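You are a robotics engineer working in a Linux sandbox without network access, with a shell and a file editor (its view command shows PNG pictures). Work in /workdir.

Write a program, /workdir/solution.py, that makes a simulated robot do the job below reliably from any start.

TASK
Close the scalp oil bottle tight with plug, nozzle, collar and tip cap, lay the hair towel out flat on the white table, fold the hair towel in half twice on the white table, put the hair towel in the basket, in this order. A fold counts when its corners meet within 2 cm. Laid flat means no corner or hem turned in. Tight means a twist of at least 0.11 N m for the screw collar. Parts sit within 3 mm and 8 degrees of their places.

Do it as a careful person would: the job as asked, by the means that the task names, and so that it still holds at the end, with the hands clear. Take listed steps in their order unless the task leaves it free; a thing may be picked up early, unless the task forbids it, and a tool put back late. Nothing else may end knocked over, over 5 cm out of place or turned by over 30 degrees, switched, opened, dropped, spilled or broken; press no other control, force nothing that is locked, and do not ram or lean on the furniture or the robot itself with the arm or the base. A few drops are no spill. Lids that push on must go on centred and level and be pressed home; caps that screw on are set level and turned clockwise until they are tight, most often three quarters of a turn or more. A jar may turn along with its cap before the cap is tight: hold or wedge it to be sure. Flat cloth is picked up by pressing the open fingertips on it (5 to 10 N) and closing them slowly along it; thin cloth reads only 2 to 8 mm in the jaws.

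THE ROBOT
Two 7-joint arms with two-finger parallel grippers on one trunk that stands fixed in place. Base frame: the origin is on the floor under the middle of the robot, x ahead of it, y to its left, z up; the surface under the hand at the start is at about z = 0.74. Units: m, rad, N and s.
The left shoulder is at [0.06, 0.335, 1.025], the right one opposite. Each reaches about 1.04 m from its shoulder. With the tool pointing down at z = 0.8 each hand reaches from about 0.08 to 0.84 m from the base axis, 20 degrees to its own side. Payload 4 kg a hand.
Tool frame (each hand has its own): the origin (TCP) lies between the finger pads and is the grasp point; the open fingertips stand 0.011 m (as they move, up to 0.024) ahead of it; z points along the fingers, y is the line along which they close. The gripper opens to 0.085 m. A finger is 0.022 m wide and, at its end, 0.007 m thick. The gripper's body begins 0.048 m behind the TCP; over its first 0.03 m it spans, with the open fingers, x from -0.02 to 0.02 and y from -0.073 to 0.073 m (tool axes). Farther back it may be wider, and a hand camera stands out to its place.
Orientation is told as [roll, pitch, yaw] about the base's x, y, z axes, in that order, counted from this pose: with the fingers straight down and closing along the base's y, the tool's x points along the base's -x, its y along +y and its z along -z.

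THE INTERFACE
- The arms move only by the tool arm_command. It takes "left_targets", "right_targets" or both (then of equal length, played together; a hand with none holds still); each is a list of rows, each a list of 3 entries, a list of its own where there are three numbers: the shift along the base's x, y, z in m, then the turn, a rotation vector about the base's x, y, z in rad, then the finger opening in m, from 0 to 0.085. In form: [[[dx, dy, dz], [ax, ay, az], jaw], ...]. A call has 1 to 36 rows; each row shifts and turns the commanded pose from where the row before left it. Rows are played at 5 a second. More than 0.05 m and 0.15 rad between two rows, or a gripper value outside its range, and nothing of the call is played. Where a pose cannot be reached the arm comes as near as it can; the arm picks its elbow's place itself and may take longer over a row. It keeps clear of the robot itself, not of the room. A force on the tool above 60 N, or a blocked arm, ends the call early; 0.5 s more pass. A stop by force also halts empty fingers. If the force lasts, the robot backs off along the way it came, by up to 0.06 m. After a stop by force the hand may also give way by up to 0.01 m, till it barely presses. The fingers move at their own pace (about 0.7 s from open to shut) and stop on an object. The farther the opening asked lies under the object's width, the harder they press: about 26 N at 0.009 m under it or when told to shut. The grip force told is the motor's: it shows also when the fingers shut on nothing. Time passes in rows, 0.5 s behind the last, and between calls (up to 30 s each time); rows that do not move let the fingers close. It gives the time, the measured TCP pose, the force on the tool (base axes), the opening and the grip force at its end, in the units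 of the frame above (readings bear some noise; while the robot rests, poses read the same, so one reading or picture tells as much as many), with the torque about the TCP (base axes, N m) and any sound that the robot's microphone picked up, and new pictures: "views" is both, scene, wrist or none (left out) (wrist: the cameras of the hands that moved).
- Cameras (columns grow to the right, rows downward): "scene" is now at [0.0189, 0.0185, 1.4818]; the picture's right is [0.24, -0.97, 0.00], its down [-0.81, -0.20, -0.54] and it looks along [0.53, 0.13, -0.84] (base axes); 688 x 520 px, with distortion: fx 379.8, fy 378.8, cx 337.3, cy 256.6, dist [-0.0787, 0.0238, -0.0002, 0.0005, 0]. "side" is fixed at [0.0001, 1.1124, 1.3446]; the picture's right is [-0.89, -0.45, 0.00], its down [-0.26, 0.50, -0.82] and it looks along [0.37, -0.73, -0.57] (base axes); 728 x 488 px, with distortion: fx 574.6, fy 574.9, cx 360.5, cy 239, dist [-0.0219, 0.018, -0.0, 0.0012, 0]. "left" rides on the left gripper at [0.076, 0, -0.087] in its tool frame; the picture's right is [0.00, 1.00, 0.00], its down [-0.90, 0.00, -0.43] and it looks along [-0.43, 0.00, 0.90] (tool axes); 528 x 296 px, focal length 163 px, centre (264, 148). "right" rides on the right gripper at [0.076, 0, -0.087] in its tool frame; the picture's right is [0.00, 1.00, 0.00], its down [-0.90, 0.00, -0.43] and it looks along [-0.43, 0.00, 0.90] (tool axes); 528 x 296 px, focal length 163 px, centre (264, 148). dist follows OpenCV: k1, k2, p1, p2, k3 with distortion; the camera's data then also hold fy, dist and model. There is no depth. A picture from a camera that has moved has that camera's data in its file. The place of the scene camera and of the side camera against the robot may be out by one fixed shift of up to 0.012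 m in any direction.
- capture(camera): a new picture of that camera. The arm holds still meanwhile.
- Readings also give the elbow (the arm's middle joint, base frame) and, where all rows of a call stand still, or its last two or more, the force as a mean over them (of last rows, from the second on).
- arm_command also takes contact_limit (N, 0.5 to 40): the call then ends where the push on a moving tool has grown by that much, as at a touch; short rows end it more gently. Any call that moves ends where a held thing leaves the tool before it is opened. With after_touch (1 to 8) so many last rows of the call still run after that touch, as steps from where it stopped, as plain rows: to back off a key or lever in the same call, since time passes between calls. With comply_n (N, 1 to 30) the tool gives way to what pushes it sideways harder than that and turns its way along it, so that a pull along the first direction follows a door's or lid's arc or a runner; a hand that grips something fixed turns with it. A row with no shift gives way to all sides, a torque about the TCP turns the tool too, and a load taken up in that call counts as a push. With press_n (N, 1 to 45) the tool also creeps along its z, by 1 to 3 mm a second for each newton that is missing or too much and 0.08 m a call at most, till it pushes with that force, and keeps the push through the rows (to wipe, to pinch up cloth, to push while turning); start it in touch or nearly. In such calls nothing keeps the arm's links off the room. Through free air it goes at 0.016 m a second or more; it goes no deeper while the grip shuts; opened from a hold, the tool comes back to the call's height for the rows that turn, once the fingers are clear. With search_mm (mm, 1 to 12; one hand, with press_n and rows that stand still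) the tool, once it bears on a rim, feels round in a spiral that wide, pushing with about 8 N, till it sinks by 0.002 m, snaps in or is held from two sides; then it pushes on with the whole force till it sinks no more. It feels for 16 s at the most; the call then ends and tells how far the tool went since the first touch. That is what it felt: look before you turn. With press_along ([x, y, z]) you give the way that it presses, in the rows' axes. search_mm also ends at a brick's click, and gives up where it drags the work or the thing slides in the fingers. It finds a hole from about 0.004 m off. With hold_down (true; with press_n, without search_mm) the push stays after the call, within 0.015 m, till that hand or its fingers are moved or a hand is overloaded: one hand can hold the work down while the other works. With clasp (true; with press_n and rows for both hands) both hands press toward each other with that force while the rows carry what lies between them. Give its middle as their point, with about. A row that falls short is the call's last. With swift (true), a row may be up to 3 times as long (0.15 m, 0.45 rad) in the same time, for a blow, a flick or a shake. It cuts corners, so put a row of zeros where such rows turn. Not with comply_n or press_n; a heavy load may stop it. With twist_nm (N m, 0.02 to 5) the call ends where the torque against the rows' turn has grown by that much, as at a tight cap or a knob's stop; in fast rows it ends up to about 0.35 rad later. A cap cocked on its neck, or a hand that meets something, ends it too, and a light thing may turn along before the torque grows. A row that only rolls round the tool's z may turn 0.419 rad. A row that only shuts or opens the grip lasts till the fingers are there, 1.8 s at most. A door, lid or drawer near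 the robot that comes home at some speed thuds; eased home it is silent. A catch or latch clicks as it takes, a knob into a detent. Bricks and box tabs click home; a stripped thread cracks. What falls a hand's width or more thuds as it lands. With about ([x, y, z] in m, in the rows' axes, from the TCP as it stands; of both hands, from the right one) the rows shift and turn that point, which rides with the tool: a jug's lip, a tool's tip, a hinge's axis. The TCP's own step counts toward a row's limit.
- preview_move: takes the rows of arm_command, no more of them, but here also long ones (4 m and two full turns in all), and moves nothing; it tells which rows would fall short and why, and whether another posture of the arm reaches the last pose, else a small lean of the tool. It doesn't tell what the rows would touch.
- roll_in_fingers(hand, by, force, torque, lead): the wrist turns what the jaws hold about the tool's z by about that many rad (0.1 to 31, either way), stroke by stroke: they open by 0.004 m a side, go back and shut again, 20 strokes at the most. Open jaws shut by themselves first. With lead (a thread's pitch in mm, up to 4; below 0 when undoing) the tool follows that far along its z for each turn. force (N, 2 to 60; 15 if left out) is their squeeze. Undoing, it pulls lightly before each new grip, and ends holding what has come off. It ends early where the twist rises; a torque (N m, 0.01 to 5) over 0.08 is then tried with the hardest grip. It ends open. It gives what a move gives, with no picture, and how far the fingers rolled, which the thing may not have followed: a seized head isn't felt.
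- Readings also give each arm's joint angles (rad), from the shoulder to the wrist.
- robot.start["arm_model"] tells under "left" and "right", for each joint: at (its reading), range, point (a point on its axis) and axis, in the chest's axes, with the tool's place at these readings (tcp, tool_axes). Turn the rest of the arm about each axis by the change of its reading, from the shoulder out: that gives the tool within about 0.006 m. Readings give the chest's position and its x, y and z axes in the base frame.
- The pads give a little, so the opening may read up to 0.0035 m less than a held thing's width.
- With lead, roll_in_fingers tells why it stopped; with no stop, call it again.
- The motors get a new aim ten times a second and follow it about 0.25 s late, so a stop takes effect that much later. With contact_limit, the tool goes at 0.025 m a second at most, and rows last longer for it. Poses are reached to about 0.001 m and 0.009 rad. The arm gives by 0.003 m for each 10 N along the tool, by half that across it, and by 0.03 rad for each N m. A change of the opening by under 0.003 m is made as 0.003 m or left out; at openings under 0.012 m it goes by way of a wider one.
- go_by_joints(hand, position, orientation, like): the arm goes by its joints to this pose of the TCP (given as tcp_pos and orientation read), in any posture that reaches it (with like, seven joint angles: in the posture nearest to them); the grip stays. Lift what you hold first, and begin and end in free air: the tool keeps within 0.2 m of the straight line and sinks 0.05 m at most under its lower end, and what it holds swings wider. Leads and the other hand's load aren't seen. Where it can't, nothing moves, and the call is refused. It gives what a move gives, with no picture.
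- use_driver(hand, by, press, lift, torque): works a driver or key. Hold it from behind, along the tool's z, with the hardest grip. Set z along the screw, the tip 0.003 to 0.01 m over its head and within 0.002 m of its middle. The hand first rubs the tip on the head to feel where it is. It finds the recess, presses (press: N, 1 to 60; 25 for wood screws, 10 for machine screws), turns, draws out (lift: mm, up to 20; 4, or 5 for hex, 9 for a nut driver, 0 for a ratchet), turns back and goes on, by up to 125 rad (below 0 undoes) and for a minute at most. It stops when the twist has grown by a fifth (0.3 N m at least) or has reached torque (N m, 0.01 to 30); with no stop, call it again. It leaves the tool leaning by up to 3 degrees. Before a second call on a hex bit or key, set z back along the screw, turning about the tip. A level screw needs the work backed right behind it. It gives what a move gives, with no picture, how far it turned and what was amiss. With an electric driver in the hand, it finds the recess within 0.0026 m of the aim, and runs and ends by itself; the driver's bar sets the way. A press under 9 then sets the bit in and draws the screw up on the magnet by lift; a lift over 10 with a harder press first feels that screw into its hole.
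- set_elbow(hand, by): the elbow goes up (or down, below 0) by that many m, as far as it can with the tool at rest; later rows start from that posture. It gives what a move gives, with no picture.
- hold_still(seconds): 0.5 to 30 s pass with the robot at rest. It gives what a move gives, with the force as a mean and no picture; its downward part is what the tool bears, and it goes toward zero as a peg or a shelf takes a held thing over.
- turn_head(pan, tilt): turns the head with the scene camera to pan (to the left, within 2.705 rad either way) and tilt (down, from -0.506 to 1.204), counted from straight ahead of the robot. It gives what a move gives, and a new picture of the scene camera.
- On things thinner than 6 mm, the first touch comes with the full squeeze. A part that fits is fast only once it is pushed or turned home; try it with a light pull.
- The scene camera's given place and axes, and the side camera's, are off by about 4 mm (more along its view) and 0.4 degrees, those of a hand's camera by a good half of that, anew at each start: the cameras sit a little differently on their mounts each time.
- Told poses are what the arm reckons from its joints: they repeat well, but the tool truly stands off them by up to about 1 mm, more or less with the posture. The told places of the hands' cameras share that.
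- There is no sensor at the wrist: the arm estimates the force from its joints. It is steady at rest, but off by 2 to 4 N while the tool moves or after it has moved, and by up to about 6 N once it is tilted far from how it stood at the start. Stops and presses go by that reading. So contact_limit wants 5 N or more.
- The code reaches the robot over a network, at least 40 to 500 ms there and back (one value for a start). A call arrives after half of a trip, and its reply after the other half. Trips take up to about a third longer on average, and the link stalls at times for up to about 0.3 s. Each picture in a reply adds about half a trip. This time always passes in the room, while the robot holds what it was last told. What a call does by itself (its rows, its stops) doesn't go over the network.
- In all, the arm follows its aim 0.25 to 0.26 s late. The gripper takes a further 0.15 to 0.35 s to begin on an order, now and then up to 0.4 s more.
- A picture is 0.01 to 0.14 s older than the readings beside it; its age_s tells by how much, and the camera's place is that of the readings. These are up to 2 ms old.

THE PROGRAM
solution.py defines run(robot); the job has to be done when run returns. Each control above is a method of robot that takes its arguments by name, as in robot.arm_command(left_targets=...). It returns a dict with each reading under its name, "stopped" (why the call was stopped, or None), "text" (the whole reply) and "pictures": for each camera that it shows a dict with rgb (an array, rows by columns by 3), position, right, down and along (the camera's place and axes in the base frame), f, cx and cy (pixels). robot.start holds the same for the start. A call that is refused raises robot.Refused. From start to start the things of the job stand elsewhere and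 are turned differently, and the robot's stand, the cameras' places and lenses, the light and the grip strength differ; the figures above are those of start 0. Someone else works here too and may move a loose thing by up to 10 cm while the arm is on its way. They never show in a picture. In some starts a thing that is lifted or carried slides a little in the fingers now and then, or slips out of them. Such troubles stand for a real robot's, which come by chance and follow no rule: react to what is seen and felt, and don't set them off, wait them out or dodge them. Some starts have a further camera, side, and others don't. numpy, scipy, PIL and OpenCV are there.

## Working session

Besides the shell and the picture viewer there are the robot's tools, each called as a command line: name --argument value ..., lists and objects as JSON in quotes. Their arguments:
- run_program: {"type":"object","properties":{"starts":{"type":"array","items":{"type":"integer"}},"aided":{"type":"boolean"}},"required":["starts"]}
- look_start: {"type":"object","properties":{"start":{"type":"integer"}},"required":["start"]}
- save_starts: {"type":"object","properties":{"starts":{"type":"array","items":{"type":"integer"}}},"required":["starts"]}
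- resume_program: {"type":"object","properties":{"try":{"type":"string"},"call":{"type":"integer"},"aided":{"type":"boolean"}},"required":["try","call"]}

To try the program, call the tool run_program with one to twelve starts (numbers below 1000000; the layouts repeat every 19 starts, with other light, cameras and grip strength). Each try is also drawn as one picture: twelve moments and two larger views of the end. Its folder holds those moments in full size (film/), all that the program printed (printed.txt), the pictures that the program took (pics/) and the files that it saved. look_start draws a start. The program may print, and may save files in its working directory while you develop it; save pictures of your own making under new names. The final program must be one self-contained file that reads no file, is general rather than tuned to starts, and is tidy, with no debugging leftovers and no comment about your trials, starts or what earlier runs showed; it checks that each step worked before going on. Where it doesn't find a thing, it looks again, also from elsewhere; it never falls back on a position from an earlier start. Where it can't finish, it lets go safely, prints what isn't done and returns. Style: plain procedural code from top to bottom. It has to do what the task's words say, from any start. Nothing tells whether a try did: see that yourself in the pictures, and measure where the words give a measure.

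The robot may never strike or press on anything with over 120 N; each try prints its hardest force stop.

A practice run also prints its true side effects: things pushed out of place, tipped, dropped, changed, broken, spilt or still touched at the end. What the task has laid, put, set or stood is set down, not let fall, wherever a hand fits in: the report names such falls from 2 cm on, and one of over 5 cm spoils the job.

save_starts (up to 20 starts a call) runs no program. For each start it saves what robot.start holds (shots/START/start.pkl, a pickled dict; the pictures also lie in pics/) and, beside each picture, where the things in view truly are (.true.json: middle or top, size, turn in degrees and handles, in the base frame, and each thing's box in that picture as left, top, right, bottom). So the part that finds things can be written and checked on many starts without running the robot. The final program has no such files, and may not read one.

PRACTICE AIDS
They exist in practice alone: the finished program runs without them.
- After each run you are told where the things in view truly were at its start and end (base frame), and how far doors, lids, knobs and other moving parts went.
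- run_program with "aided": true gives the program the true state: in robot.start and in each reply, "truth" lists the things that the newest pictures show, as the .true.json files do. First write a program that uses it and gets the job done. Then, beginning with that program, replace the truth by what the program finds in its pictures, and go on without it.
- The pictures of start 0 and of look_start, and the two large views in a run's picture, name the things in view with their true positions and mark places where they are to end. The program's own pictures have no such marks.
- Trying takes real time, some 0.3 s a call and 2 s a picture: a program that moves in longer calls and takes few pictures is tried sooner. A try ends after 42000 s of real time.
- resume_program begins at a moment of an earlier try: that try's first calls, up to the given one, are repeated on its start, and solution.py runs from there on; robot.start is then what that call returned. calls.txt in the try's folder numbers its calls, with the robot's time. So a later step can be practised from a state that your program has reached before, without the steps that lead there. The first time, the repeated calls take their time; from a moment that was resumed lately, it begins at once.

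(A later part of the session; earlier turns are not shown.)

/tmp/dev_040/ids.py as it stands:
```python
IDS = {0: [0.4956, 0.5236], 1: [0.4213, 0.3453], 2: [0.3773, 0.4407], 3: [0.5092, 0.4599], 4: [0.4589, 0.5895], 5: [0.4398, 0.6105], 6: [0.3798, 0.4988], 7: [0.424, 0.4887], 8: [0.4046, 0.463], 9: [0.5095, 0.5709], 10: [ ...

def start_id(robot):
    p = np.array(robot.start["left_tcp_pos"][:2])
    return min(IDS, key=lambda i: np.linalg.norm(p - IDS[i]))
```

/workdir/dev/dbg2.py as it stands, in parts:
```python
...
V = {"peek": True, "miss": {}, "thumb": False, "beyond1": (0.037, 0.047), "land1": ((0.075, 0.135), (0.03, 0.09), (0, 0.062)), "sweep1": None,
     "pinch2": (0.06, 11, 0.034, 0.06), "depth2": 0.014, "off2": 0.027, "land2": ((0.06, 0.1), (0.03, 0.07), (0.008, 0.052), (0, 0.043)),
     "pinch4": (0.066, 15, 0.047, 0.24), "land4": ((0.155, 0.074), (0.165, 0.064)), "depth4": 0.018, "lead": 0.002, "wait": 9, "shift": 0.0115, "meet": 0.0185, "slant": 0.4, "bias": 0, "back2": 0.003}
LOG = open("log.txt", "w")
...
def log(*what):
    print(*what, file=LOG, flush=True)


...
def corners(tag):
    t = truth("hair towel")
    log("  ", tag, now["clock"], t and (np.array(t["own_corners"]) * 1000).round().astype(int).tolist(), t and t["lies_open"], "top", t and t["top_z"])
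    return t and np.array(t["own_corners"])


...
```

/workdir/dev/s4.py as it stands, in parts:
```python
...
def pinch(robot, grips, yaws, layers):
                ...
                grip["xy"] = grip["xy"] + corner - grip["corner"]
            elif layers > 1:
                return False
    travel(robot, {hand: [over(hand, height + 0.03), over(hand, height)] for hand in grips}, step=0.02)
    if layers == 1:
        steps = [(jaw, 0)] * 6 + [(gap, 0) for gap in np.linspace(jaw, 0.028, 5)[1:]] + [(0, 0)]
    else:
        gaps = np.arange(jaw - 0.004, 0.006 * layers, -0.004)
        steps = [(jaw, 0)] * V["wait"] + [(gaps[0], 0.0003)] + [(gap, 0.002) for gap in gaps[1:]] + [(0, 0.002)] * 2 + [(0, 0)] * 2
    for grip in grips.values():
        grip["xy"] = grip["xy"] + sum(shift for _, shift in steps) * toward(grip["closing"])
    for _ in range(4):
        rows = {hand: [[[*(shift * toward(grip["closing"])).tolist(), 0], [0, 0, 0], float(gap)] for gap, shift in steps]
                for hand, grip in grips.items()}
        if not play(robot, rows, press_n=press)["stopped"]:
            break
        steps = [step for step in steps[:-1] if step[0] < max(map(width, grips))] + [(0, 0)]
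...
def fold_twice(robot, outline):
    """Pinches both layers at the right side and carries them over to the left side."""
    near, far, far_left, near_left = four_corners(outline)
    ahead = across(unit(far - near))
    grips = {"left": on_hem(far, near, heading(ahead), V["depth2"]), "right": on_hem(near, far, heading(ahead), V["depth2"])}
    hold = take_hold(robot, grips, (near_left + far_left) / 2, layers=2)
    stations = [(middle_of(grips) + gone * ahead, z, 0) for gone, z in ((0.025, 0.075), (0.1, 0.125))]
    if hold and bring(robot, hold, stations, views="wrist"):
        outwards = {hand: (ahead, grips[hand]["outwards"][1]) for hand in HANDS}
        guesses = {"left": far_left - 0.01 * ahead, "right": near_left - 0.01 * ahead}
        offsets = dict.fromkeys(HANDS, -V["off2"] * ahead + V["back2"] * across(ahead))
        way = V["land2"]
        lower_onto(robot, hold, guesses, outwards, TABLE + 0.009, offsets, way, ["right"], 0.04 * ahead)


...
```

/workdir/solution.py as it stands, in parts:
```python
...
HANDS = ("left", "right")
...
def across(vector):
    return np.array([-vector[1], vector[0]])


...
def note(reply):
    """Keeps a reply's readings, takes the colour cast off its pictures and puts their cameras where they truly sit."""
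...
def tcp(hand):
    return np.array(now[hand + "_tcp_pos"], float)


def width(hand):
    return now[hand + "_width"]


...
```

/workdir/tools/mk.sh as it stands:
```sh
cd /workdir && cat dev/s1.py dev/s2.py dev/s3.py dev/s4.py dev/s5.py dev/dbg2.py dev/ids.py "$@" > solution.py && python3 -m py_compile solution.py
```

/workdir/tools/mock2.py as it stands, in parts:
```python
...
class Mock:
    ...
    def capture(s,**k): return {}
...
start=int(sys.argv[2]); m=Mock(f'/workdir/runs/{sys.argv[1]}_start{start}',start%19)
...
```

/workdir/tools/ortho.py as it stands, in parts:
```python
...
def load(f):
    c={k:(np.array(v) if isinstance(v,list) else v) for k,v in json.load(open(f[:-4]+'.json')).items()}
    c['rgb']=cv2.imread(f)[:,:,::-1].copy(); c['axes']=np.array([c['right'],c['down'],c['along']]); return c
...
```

```bash
cd /workdir && python3 tools/t38.py 054 055 056 057 058 | cut -c1-200
```

```text
057 100 2103 1 L6 R12 W295 wp6.8 wr4.8 wl6.8 g 29 41 t 27 -27 y [ 7 13 -3] x [-1  0  7] rel [40 24] [[-26,3,-7],[-20,1,-13]]
057 102 2103 1 L10 R12 W294 wp6.4 wr4.8 wl14.0 g 31 39 t 24 -28 y [ 9  8 -8] x [-3 -3  2] rel [36 20] [[-25,1,-4],[-22,-2,-8]]
057 106 2103 1 L16 R18 W294 wp7.6 wr4.8 wl7.2 g 26 36 t 27 -16 y [16  9  4] x [-2  0 13] rel [25 20] [[-27,3,-6],[-17,0,-9]]
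057 110 2103 1 L12 R14 W294 wp6.7 wr4.8 wl6.5 g 29 38 t 28 -26 y [12 13 -2] x [2 7 9] rel [39 24] [[-26,4,-5],[-19,2,-12]]
058 117 2103 1 L15 R15 W294 wp7.9 wr4.8 wl6.7 g 23 37 t 20 -23 y [14 10 -1] x [-3 -2  2] rel [33 22] [[-24,2,-6],[-14,-1,-6]]
058 120 2103 1 L8 R11 W293 wp6.3 wr4.8 wl11.1 g 25 38 t 19 -27 y [ 8 10 -8] x [-6 -1  3] rel [37 19] [[-19,2,-4],[-18,0,-12]]
054 91 2103 1 L9 R15 W296 wp6.7 wr4.9 wl5.7 g 28 38 t 29 -25 y [ 9  6 -2] x [-1  4 13] rel [31 23] [[-25,2,-8],[-19,1,-14]]
057 101 2103 1 L12 R15 W295 wp7.3 wr5.1 wl6.7 g 29 40 t 26 -22 y [12  7  2] x [-1  7  4] rel [29 24] [[-23,3,-5],[-14,-3,-24]]
057 109 2103 1 L11 R15 W295 wp6.7 wr5.1 wl7.0 g 29 40 t 23 -25 y [12  8 -2] x [-1 -1 -2] rel [33 23] [[-25,3,-9],[-12,-1,-25]]
058 114 2103 1 L11 R14 W295 wp7.4 wr5.1 wl6.6 g 26 38 t 25 -24 y [11 11 -6] x [-1 -2  9] rel [35 18] [[-26,3,-6],[-19,0,-9]]
058 122 2103 1 L14 R14 W294 wp7.5 wr5.1 wl6.9 g 25 36 t 25 -20 y [14  6  1] x [-4 -4  9] rel [26 21] [[-26,2,-6],[-17,-2,-7]]
054 92 2103 1 L11 R13 W294 wp7.6 wr5.2 wl12.8 g 27 38 t 26 -26 y [ 8  8 -7] x [-1  4 -1] rel [34 19] [[-26,3,-7],[-25,-2,-8]]
058 115 2103 1 L17 R16 W292 wp6.4 wr5.2 wl6.4 g 23 37 t 18 -19 y [16  8  0] x [-4 -7 -1] rel [27 19] [[-23,0,-6],[-11,-1,-8]]
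054 98 2103 1 L16 R14 W291 wp7.5 wr5.3 wl6.5 g 25 38 t 29 -22 y [14 10 -3] x [ 0  5 15] rel [32 19] [[-24,3,-7],[-17,-1,-11]]
058 119 2103 1 L12 R13 W293 wp5.9 wr5.3 wl6.7 g 27 40 t 23 -33 y [10  9  3] x [-1 -1  7] rel [42 36] [[-27,3,-8],[-19,1,-12]]
058 113 2103 1 L14 R13 W291 wp8.4 wr5.5 wl6.8 g 27 37 t 22 -20 y [14 13 -4] x [-3 -4  3] rel [33 16] [[-27,2,-6],[-20,-1,-13]]
058 121 2103 1 L12 R14 W293 wp7.2 wr5.5 wl6.7 g 24 38 t 25 -21 y [13 10 -2] x [-2 -1  9] rel [31 19] [[-24,3,-8],[-17,0,-8]]
054 94 2103 1 L12 R14 W294 wp6.8 wr5.6 wl14.4 g 29 41 t 27 -24 y [12  8 -3] x [-2  0  5] rel [32 21] [[-27,3,-5],[-22,-1,-8]]
058 111 2103 1 L12 R13 W294 wp6.8 wr5.6 wl6.8 g 28 39 t 21 -25 y [10  5 -8] x [-3 -4 -7] rel [30 17] [[-26,2,-6],[-22,-2,-9]]
058 116 2103 1 L10 R15 W295 wp6.4 wr5.6 wl8.8 g 30 40 t 26 -25 y [11  7  0] x [-2 -2  1] rel [32 25] [[-26,3,-6],[-15,-4,-22]]
054 87 2103 1 L14 R13 W292 wp7.2 wr5.7 wl6.9 g 26 37 t 27 -22 y [13  9 -4] x [-2  2  0] rel [31 18] [[-25,3,-8],[-21,0,-7]]
057 108 2103 1 L15 R17 W294 wp6.5 wr5.7 wl6.7 g 27 38 t 26 -17 y [15 11  8] x [2 6 4] rel [28 25] [[-23,4,-9],[-18,0,-7]]
054 89 2103 1 L13 R18 W293 wp7.0 wr5.9 wl6.2 g 28 37 t 29 -22 y [11  5  2] x [1 2 6] rel [27 24] [[-26,2,-6],[-20,-1,-2]]
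054 90 2103 1 L12 R13 W294 wp8.1 wr5.9 wl6.3 g 27 37 t 22 -26 y [12  8 -2] x [ 0 -2 -4] rel [34 24] [[-24,4,-8],[-22,1,-10]]
054 96 2103 1 L14 R14 W293 wp8.4 wr5.9 wl14.3 g 30 37 t 30 -22 y [13 13 -2] x [0 3 3] rel [35 20] [[-27,2,-5],[-24,-2,-8]]
054 88 2103 1 L14 R13 W293 wp7.6 wr6.0 wl13.2 g 27 38 t 23 -25 y [13  4 -9] x [-3  0 -2] rel [29 16] [[-24,3,-7],[-14,-3,-24]]
057 99 2103 1 L10 R15 W297 wp7.1 wr6.0 wl7.1 g 28 38 t 26 -25 y [11  5 -3] x [-2  3  2] rel [30 22] [[-25,3,-6],[-15,-2,-22]]
057 105 2103 1 L14 R16 W293 wp7.6 wr6.0 wl6.8 g 28 39 t 28 -22 y [14 10  6] x [2 0 6] rel [32 28] [[-25,4,-5],[-22,-1,-3]]
054 93 2103 1 L8 R11 W294 wp6.7 wr6.1 wl9.9 g 30 38 t 27 -22 y [ 8 18 14] x [-3  4  7] rel [40 36] [[-25,1,-3],[-18,-1,-22]]
057 107 2103 1 L13 R12 W291 wp6.4 wr6.1 wl13.1 g 29 40 t 24 -22 y [14 17 10] x [-2  3  6] rel [39 32] [[-24,2,-3],[-14,-3,-23]]
057 103 1230 2 L7 R16 W295 wp8.6 wr6.6 wl6.2 g 32 37 t 27 -23 y [ 8 18 10] x [-1  0 -1] rel [41 33] [[-22,2,8],[-27,-3,-22]]
058 118 2103 1 L10 R14 W298 wp9.5 wr6.6 wl7.3 g 27 39 t 22 -23 y [12 15 13] x [-1 -4 -1] rel [38 36] [[-28,3,-4],[-13,-3,-7]]
054 95 2103 1 L7 R11 W294 wp8.4 wr6.7 wl10.7 g 29 38 t 24 -26 y [ 9 14 10] x [-4 -3 -2] rel [40 36] [[-29,1,0],[-15,-5,-8]]
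058 112 2103 1 L18 R23 W294 wp7.2 wr6.7 wl6.7 g 23 39 t 21 -17 y [18 13 14] x [1 2 9] rel [30 31] [[-23,6,-9],[-12,3,-23]]
054 97 2103 1 L8 R13 W295 wp8.4 wr6.8 wl14.3 g 27 38 t 29 -29 y [ 8 12  4] x [0 8 5] rel [41 33] [[-22,1,-2],[-6,-2,-6]]
057 104 2103 1 L5 R12 W294 wp10.8 wr10.4 wl12.4 g 27 38 t 24 -26 y [  5   7 -14] x [-7 -2 -4] rel [33 12] [[-26,-4,-9],[-21,-3,-14]]
```

```bash
cd /workdir && python3 tools/t36.py 058 | cut -c1-260
```

```text
111 0 T D N? L FLAT@165 o2103 D1[223,298,221,306],0043 D2[23,152,226,154],0111 
     F1 L[-4,12] R[-3,13] 
     F2 w6.8 z[-6,-9] land w5.6 tcp[21,-25] -> x[-3,-4,-7] y[10,5,-8] z[3,9,16,20] =18 ST[0.0, 19.5] 
     S37 w15.2 z[-27,-26,-17,-4] land w12.4 z[-28,-27,-18,-3] -> x[10,11,2] y[11,9,-9] z[7,10,17,23] =22   dx[13,15,9] dy[1,4,-1] 
     S48 w11.6 z[-25,12,15,22] land w10.8 z[-24,14,16,21] -> x[9,10,3] y[14,9,-10] z[7,10,18,24] =25   dx[-1,-1,1] dy[3,0,-1] 
     S37 w11.6 z[-25,13,20,26] land w10.8 z[-24,17,21,26] -> x[8,11,7] y[17,14,-7] z[7,10,18,24] =24   dx[-1,1,4] dy[3,5,3]
112 1 T D STOP N? L FLAT@183 o2103 D1[226,297,218,312],0076 D2[235,153,216,15,],0095 
     F1 L[-1,18] R[-7,23] 
     F2 w7.2 z[-6,-22] land w6.7 tcp[21,-17] -> x[1,2,9] y[18,13,14] z[3,3,17,31] =18 ST[4.0, 5.5] 
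     S48 w13.1 z[-27,-26,-17,30] land w12.0 z[-23,-26,-17,28] -> x[7,8,4] y[20,19,19] z[7,7,15,30] =21   dx[6,6,-5] dy[2,6,5] 
     S37 w13.6 z[-24,-24,4,37] land w12.5 z[-23,-22,7,34] -> x[8,10,11] y[28,22,22] z[7,7,13,30] =29   dx[1,2,7] dy[8,3,3] 
     S48 w13.1 z[-24,-24,-16,28] land w11.5 z[-23,-23,-15,26] -> x[18,13,13] y[27,23,24] z[7,7,12,28] =32   dx[10,3,2] dy[-1,1,2]
113 2 T D N? L FLAT@162 o2103 D1[223,297,221,305],0061 D2[232,149,221,157],0071 
     F1 L[-3,14] R[-4,13] 
     F2 w8.4 z[-6,-14] land w5.9 tcp[22,-20] -> x[-3,-4,3] y[14,13,-4] z[3,8,14,21] =19 ST[11.0, 21.0] 
     S37 w16.1 z[-25,-22,-12,25] land w14.1 z[-26,-21,-11,26] -> x[4,4,2] y[12,12,-4] z[7,10,16,24] =16   dx[7,8,-1] dy[-2,-1,0] 
     S48 w14.7 z[-24,-20,-15,20] land w13.2 z[-24,-19,-13,20] -> x[8,10,7] y[13,13,-2] z[7,10,16,25] =16   dx[4,6,5] dy[1,1,2] 
     S37 w14.3 z[-24,-21,11,26] land w13.2 z[-25,-20,20,25] -> x[5,11,9] y[14,16,0] z[7,8,15,25] =19   dx[-3,1,2] dy[1,3,2]
114 1 T D N? STOP L FLAT@168 o2103 D1[226,298,222,308],008 D2[227,148,221,156],0059 
     F1 L[-3,11] R[-5,14] 
     F2 w7.4 z[-6,-10] land w5.1 tcp[25,-24] -> x[-1,-2,9] y[11,11,-6] z[3,10,16,21] =20 ST[12.0, 22.0] 
     S48 w13.7 z[-25,-24,-9,19] land w12.5 z[-24,-23,-7,18] -> x[-2,-1,1] y[14,15,-5] z[7,8,15,26] =20   dx[-1,1,-8] dy[3,4,1] 
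     S37 w14.8 z[-24,-18,-4,28] land w13.3 z[-23,-17,0,27] -> x[1,5,3] y[16,14,-5] z[7,9,16,25] =21   dx[3,6,2] dy[2,-1,0] 
     S48 w12.5 z[-22,-23,-7,21] land w11.7 z[-21,-22,-6,20] -> x[2,7,4] y[16,13,-6] z[7,9,16,25] =22   dx[1,2,1] dy[0,-1,-1]
115 3 T D N? L N FLAT@215 o2103 D1[226,298,221,308],008 D2[232,151,221,157],0081 CAP STOP 
     F1 L[-4,17] R[-5,16] 
     F2 w6.4 z[-6,-8] land w5.2 tcp[18,-19] -> x[-4,-7,-1] y[16,8,0] z[3,9,16,21] =16 ST[8.0, 17.5] 
     S48 w10.8 z[-27,-17,-6,20] land w9.6 z[-28,-16,-6,19] -> x[-4,-6,-4] y[15,6,-5] z[7,11,18,25] =20   dx[0,1,-3] dy[-1,-2,-5] 
     S37 w14.9 z[-25,-20,-16,29] land w12.4 z[-27,-19,-14,31] -> x[0,0,-3] y[20,11,-6] z[7,7,18,25] =26   dx[4,6,1] dy[5,5,-1] 
     S48 w12.8 z[-23,-23,-9,18]
116 3 T D N? L FLAT@173 o2103 D1[222,295,218,302],005 D2[232,152,224,152],0079 
     F1 L[-1,10] R[0,15] 
     F2 w6.4 z[-5,-22] land w5.6 tcp[26,-25] -> x[-2,-2,1] y[11,7,0] z[3,9,16,27] =11 ST[-0.0, 9.5] 
     S48 w11.2 z[-25,-24,17,30] land w10.0 z[-25,-23,19,29] -> x[2,-1,-2] y[13,9,-2] z[7,10,17,31] =16   dx[4,1,-3] dy[2,2,-2] 
     S37 w35.2 z[-29,-26,0,6] land w36.0 z[-45,-29,-5,3] -> x[-1,0,6] y[17,23,14] z[7,20,43,54] =23   dx[-3,1,8] dy[4,14,16] 
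     S48 w28.8 z[-25,0,26,32] land w11.6 z[-34,-4,22,29] -> x[-1,56,76] y[30,11,-18] z[17,66,48,36] =91   dx[0,56,70] dy[13,-12,-32]
117 3 T D STOP N? L FLAT@179 o2103 D1[225,297,219,308],0061 D2[23,151,224,158],0068 STOP 
     F1 L[-3,15] R[-5,15] 
     F2 w7.9 z[-6,-6] land w4.8 tcp[20,-23] -> x[-3,-2,2] y[14,10,-1] z[3,10,16,22] =16 ST[1.5, 17.0] 
     S48 w12.5 z[-24,-23,-8,22] land w11.5 z[-24,-23,-7,23] -> x[4,6,5] y[14,11,-4] z[7,10,17,27] =18   dx[7,8,3] dy[0,1,-3] 
     S37 w13.2 z[-24,-21,24,25] land w12.5 z[-24,-20,26,25] -> x[5,7,7] y[16,14,-3] z[7,7,17,27] =19   dx[1,1,2] dy[2,3,1] 
     S48 w12.7 z[-22,-23,2,18] land w12.0 z[-22,-23,4,16] -> x[8,12,11] y[17,14,-3] z[7,8,16,27] =20   dx[3,5,4] dy[1,0,0]
118 1 T D N? L N L FLAT@257 o2103 D1[223,299,221,304],004 D2[234,156,229,151],0082 CAP 
     F1 L[-2,10] R[-2,14] 
     F2 w9.5 z[-3,-7] land w6.6 tcp[22,-23] -> x[-1,-4,-1] y[12,15,13] z[3,9,15,23] =16 ST[2.0, 3.5] 
     S48 w14.0 z[-24,-18,-5,7] land w11.9 z[-25,-17,-4,6] -> x[-2,-6,-8] y[12,13,10] z[7,11,16,22] =14   dx[-1,-2,-7] dy[0,-2,-3] 
     S37 w14.3 z[-25,-21,-13,-7] land w12.3 z[-23,-18,-11,-5] -> x[-10,-12,-13] y[14,12,7] z[7,7,13,20] =17   dx[-8,-6,-5] dy[2,-1,-3]
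119 2 T D N? L FLAT@166 o2103 D1[223,296,218,306],0062 D2[231,152,221,157],0066 
     F1 L[-2,12] R[-4,13] 
     F2 w5.9 z[-5,-10] land w5.3 tcp[23,-33] -> x[-1,-1,7] y[10,9,3] z[3,9,15,21] =11 ST[7.0, 13.5] 
     S37 w12.3 z[-27,-23,-3,29] land w11.2 z[-28,-27,-5,25] -> x[9,9,8] y[13,15,4] z[7,7,13,23] =17   dx[10,10,1] dy[3,6,1] 
     S48 w12.0 z[-22,-20,0,21] land w10.9 z[-22,-20,1,21] -> x[7,11,11] y[17,18,5] z[7,7,13,24] =21   dx[-2,2,3] dy[4,3,1] 
     S37 w12.3 z[-25,-19,10,24] land w11.5 z[-24,-19,16,24] -> x[6,13,13] y[18,23,9] z[7,7,12,23] =26   dx[-1,2,2] dy[1,5,4]
120 0 T D N? L FLAT@187 o2103 D1[22,297,222,302],0041 D2[231,147,221,156],0069 
     F1 L[-6,8] R[7,11] 
     F2 w6.3 z[-3,-12] land w4.8 tcp[19,-27] -> x[-6,-1,3] y[8,10,-8] z[3,9,15,21] =18 ST[8.5, 21.5] 
     S37 w13.7 z[-23,-25,31,30] land w12.9 z[-23,-23,32,30] -> x[-2,5,3] y[8,14,-6] z[7,13,18,26] =20   dx[4,6,0] dy[0,4,2] 
     S48 w12.6 z[-22,-23,22,20] land w11.5 z[-22,-23,26,19] -> x[1,11,11] y[9,14,-8] z[7,11,17,26] =22   dx[3,6,8] dy[1,0,-2] 
     S37 w13.7 z[-23,-20,21,22] land w12.6 z[-23,-20,24,21] -> x[4,12,11] y[9,15,-7] z[7,7,18,26] =22   dx[3,1,0] dy[0,1,1]
121 0 T D N? L FLAT@192 o2103 D1[225,298,219,304],006 D2[227,15,222,156],0065 CAP STOP 
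     F1 L[-1,12] R[-4,14] 
     F2 w7.2 z[-8,-9] land w5.5 tcp[25,-21] -> x[-2,-1,9] y[13,10,-2] z[3,9,15,21] =19 ST[13.0, 18.5] 
     S37 w12.5 z[-22,-16,-11,23] land w11.6 z[-26,-18,-11,23] -> x[-4,-4,-4] y[11,12,-3] z[7,11,17,25] =15   dx[-2,-3,-13] dy[-2,2,-1] 
     S48 w12.8 z[-24,-16,-12,21] land w11.6 z[-24,-15,-11,22] -> x[1,1,1] y[12,12,-3] z[7,12,18,25] =15   dx[5,5,5] dy[1,0,0] 
     S37 w15.9 z[-23,-18,-9,29]
122 2 T D N? L FLAT@196 o2103 D1[224,296,22,308],007 D2[228,152,22,156],0065 
     F1 L[-5,14] R[-6,14] 
     F2 w7.5 z[-5,-7] land w5.1 tcp[25,-20] -> x[-4,-4,9] y[14,6,1] z[3,7,17,22] =18 ST[12.0, 18.0] 
     S37 w14.7 z[-25,-21,-12,24] land w12.9 z[-26,-23,-13,23] -> x[2,3,4] y[15,9,-1] z[7,11,20,26] =16   dx[6,7,-5] dy[1,3,-2] 
     S48 w12.9 z[-24,-24,20,20] land w11.7 z[-23,-24,22,19] -> x[3,6,7] y[14,10,-3] z[7,9,20,26] =17   dx[1,3,3] dy[-1,1,-2] 
     S37 w13.2 z[-24,-18,23,25] land w12.3 z[-23,-17,25,24] -> x[4,9,11] y[18,18,3] z[7,7,19,26] =20   dx[1,3,4] dy[4,8,6]
```

```bash
cd /workdir
python3 - <<'E'
import re
s=open('dev/s4.py').read()
s=s.replace('''offsets = dict.fromkeys(HANDS, -V["off2"] * ahead + V["back2"] * across(ahead))''','''short = np.interp(width("right"), *V["off2"])
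        offsets = dict.fromkeys(HANDS, V["back2"] * across(ahead) - short * ahead)''')
s=s.replace('''[(jaw, 0)] * V["wait"] +''','''[(jaw, 0)] * (9 if layers == 4 else 6) +''')
open('dev/s4.py','w').write(s)
s=open('dev/dbg2.py').read()
s=s.replace('"off2": 0.027','"off2": ((0.0057, 0.0064), (0.026, 0.031))').replace('"slant": 0.4,','"slant": 0.43,').replace('"bias": 0,','"bias": 0.002,')
open('dev/dbg2.py','w').write(s)
E
cat > dev/rx.py <<'E'


_job, _pinch, _let_go, _meet = do_job, pinch, let_go, corners_meet
BITES = ((0.064, 0.015), (0.066, 0.017), (0.068, 0.019))


def close_bottle(robot):
    return True


def glance(robot, tag):
    if V.get("late"):
        note(robot.capture(camera="right"))
        corners("%s %s tcp %s w %s" % (tag, V["late"], (tcp("right") * 1000).round().tolist(), width("right")))


def pinch(robot, grips, yaws, layers):
    V["late"] = {1: None, 2: "F2", 4: "S%d" % round(100 * V["slant"])}[layers]
    out = _pinch(robot, grips, yaws, layers)
    glance(robot, "PINCHED")
    return out


def let_go(robot, hands, sweep=None):
    glance(robot, "LANDED")
    _let_go(robot, hands, sweep)
    glance(robot, "LEFT")


def corners_meet(robot, outline):
    log("MEET", _meet(robot, outline))
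    return True


def do_job(robot):
    k = start_id(robot) % 3
    V.update(cap=3300, peek=False, pinch2=(BITES[k][0], 11, 0.034, 0.06), depth2=BITES[k][1])
    log("START", k)
    try:
        return _job(robot)
    except TimeoutError:
        log("CAP")
        return 0
E
sh tools/mk.sh dev/rx.py && python3 tools/undef.py solution.py; cat tools/mock2.py | head -40; python3 - <<'E'
import pickle,numpy as np
exec(open('/workdir/dev/ids.py').read())
class R: pass
for s in range(123,135):
    r=R(); r.start=pickle.load(open('/workdir/shots/%d/start.pkl'%s,'rb')); print(s,s%19,start_id(r),end=' | ')
E
```

```text
shadow seen in misfit
shadow seen in sample
shadow param count in still
shadow count in play
shadow seen in hold_bottle
shadow count in tips_of
shadow corners in has_shape
unused {'run', 'known'}
longest 411 lines 1330
# dry run with recorded pictures: catches plain errors in the towel code
import sys,os,glob,pickle,json
os.makedirs('/tmp/mock',exist_ok=True); os.chdir('/tmp/mock')
exec(open('/workdir/solution.py').read())
sys.path.insert(0,'/workdir/tools'); from ortho import load
class Mock:
    class Refused(Exception): pass
    def __init__(s,d,start):
        s.start=pickle.load(open(f'/workdir/shots/{start}/start.pkl','rb'))
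        s.r={k:v for k,v in s.start.items() if k!='pictures'}
        s.pics={h:[load(f) for f in sorted(glob.glob(d+'/pics/*_%s.png'%h))] for h in HANDS}; s.at={h:0 for h in HANDS}
    def arm_command(s,views=None,**k):
        for h in HANDS:
            rows=k.get(h+'_targets')
            if not rows: continue
            p=np.array(s.r[h+'_tcp_pos'],float); R=Rotation.from_euler('xyz',s.r[h+'_orientation'])
            j=list(s.r[h+'_joint angles']); y0=pose_of(h)[3]-easy_yaw(h,p)
            for d,a,jaw in rows:
                json.dumps([d,a,jaw]); assert np.linalg.norm(d)<=.05 and np.linalg.norm(a)<=.15,(d,a)
                e=easy_yaw(h,p); p=p+d; R=Rotation.from_rotvec(a)*R; y0+=a[2]-(easy_yaw(h,p)-e)
            if abs(y0)>2.7: print("wrist",h,round(y0,2),s.r["clock"],p.round(2))
            j[6]=y0*(-1 if h=='left' else 1); j[1]=.4; j[2]=0
            s.r.update({h+'_tcp_pos':p.tolist(),h+'_orientation':R.as_euler('xyz').tolist(),h+'_width':max(jaw,.014),h+'_joint angles':j})
        s.r['clock']=round(s.r['clock']+.2*len(next(v for kk,v in k.items() if kk.endswith('targets')))+.8,1); s.r['stopped']=None; s.r['text']=''
        out=dict(s.r)
        if views=='wrist':
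            out['pictures']={}
            for h in HANDS:
                if h+'_targets' not in k: continue
                ax=Rotation.from_euler('xyz',s.r[h+'_orientation']).as_matrix()@DOWN; c=s.r[h+'_tcp_pos']+ax@LENS
                cand=range(s.at[h],min(s.at[h]+4,len(s.pics[h]))); 
                i=min(cand,key=lambda i:np.linalg.norm(s.pics[h][i]['position']-c)+.004*(i-s.at[h]),default=len(s.pics[h])-1)
                if np.linalg.norm(s.pics[h][i]['position']-c)<.05: s.at[h]=i+1
                out['pictures'][h]=s.pics[h][i]
        return out
    def set_elbow(s,**k): return dict(s.r)
    def capture(s,**k): return {}
    def go_by_joints(s,**k): raise s.Refused('mock')
start=int(sys.argv[2]); m=Mock(f'/workdir/runs/{sys.argv[1]}_start{start}',start%19)
T={t['name']:t for f in glob.glob(f'/workdir/shots/{start%19}/pics/*.true.json') for t in json.load(open(f))['things']}
123 9 16 | 124 10 6 | 125 11 1 | 126 12 5 | 127 13 8 | 128 14 9 | 129 15 14 | 130 16 17 | 131 17 4 | 132 18 12 | 133 0 2 | 134 1 3 | 
```

```bash
cd /workdir && sed -i 's/^BITES = .*/BITES = ((0.064, 0.015), (0.068, 0.019), (0.066, 0.017))/' dev/rx.py && sh tools/mk.sh dev/rx.py && timeout 500 python3 tools/mock2.py 052 57 2>&1 | tail -5; tail -5 /tmp/mock/log.txt | cut -c1-200
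```

```text
Not done: lay the towel out flat, fold it twice, put it in the basket.
866.6
ACTION tip
pinched t 837.4 r 6 l [0.4061, -0.2302, 0.771, -5.4858, 0.0, 0.0] F [0.0, 0.0, 0.0] w 0.014 0.1
carry 838.6 [([0.406, -0.23, 0.795, -5.486, 0.0, 0.0], 0.014, [0.0, 0.0, 0.0])]
carry 847.8 [([0.296, -0.011, 1.25, -2.562, -0.132, -0.09], 0.014, [0.0, 0.0, 0.0])]
carry 861.6 [([0.743, 0.282, 0.775, -2.562, -0.0, -0.0], 0.014, [0.0, 0.0, 0.0])]
```

```bash
cd /workdir && tail -8 tools/mock2.py | cut -c1-250; grep -n "short = " -B6 -A5 solution.py | cut -c1-170; grep -n "9 if layers" solution.py | cut -c1-200; grep -c "" /tmp/mock/log.txt; grep -E "FLAT|FOLD|ACTION|shape" /tmp/mock/log.txt | head -20 | cut -c1-120
```

```text
T={t['name']:t for f in glob.glob(f'/workdir/shots/{start%19}/pics/*.true.json') for t in json.load(open(f))['things']}
def survey(robot):
    for hand in HANDS:
        picture = robot.start["pictures"][hand]
        whites[hand], mounts[hand] = table_colour(picture["rgb"]), mount_error(picture)
    note(robot.start); b=np.array(T['basket']['centre'][:2]); place.update(edge=b[0]-.19,basket=(b,0.),towel=b+[.06,.327]); return True
close_bottle=lambda r:True
run(m); print(m.r['clock'])
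1075-    grips = {"left": on_hem(far, near, heading(ahead), V["depth2"]), "right": on_hem(near, far, heading(ahead), V["depth2"])}
1076-    hold = take_hold(robot, grips, (near_left + far_left) / 2, layers=2)
1077-    stations = [(middle_of(grips) + gone * ahead, z, 0) for gone, z in ((0.025, 0.075), (0.1, 0.125))]
1078-    if hold and bring(robot, hold, stations, views="wrist"):
1079-        outwards = {hand: (ahead, grips[hand]["outwards"][1]) for hand in HANDS}
1080-        guesses = {"left": far_left - 0.01 * ahead, "right": near_left - 0.01 * ahead}
1081:        short = np.interp(width("right"), *V["off2"])
1082-        offsets = dict.fromkeys(HANDS, V["back2"] * across(ahead) - short * ahead)
1083-        way = V["land2"]
1084-        lower_onto(robot, hold, guesses, outwards, TABLE + 0.009, offsets, way, ["right"], 0.04 * ahead)
1085-
1086-
877:        steps = [(jaw, 0)] * (9 if layers == 4 else 6) + [(gaps[0], 0.0003)] + [(gap, 0.002) for gap in gaps[1:]] + [(0, 0.002)] * 2 + [(0, 0)] * 2
257
shape? 0 [0.142 0.161 0.28  0.136] 0.0339
ACTION tip
shape? 0 [0.317 0.241 0.574 0.153] 0.058
ACTION diagonal
shape? 0 [0.562 0.174 0.182 0.277] 0.0807
ACTION hem 0.0 False 0.079 0.03
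shape? 0 [0.388 0.295 0.464 0.269] 0.0333
ACTION hem -1.6 True 0.025 0.001
shape? 0 [0.449 0.292 0.444 0.289] 0.0095
FLAT 141.6
FOLD1 177.4
shape? 1 [0.224 0.297 0.218 0.309] 0.0068
FOLD2 207.4
shape? 2 [0.229 0.15  0.223 0.158] 0.0077
shape? 2 [0.213 0.067 0.247 0.067] 0.0162
shape? 2 [0.213 0.067 0.247 0.067] 0.0162
shape? 2 [0.213 0.067 0.247 0.067] 0.0162
shape? 2 [0.213 0.067 0.247 0.067] 0.0162
shape? 2 [0.226 0.153 0.23  0.156] 0.0115
shape? 2 [0.213 0.067 0.247 0.067] 0.0162
```

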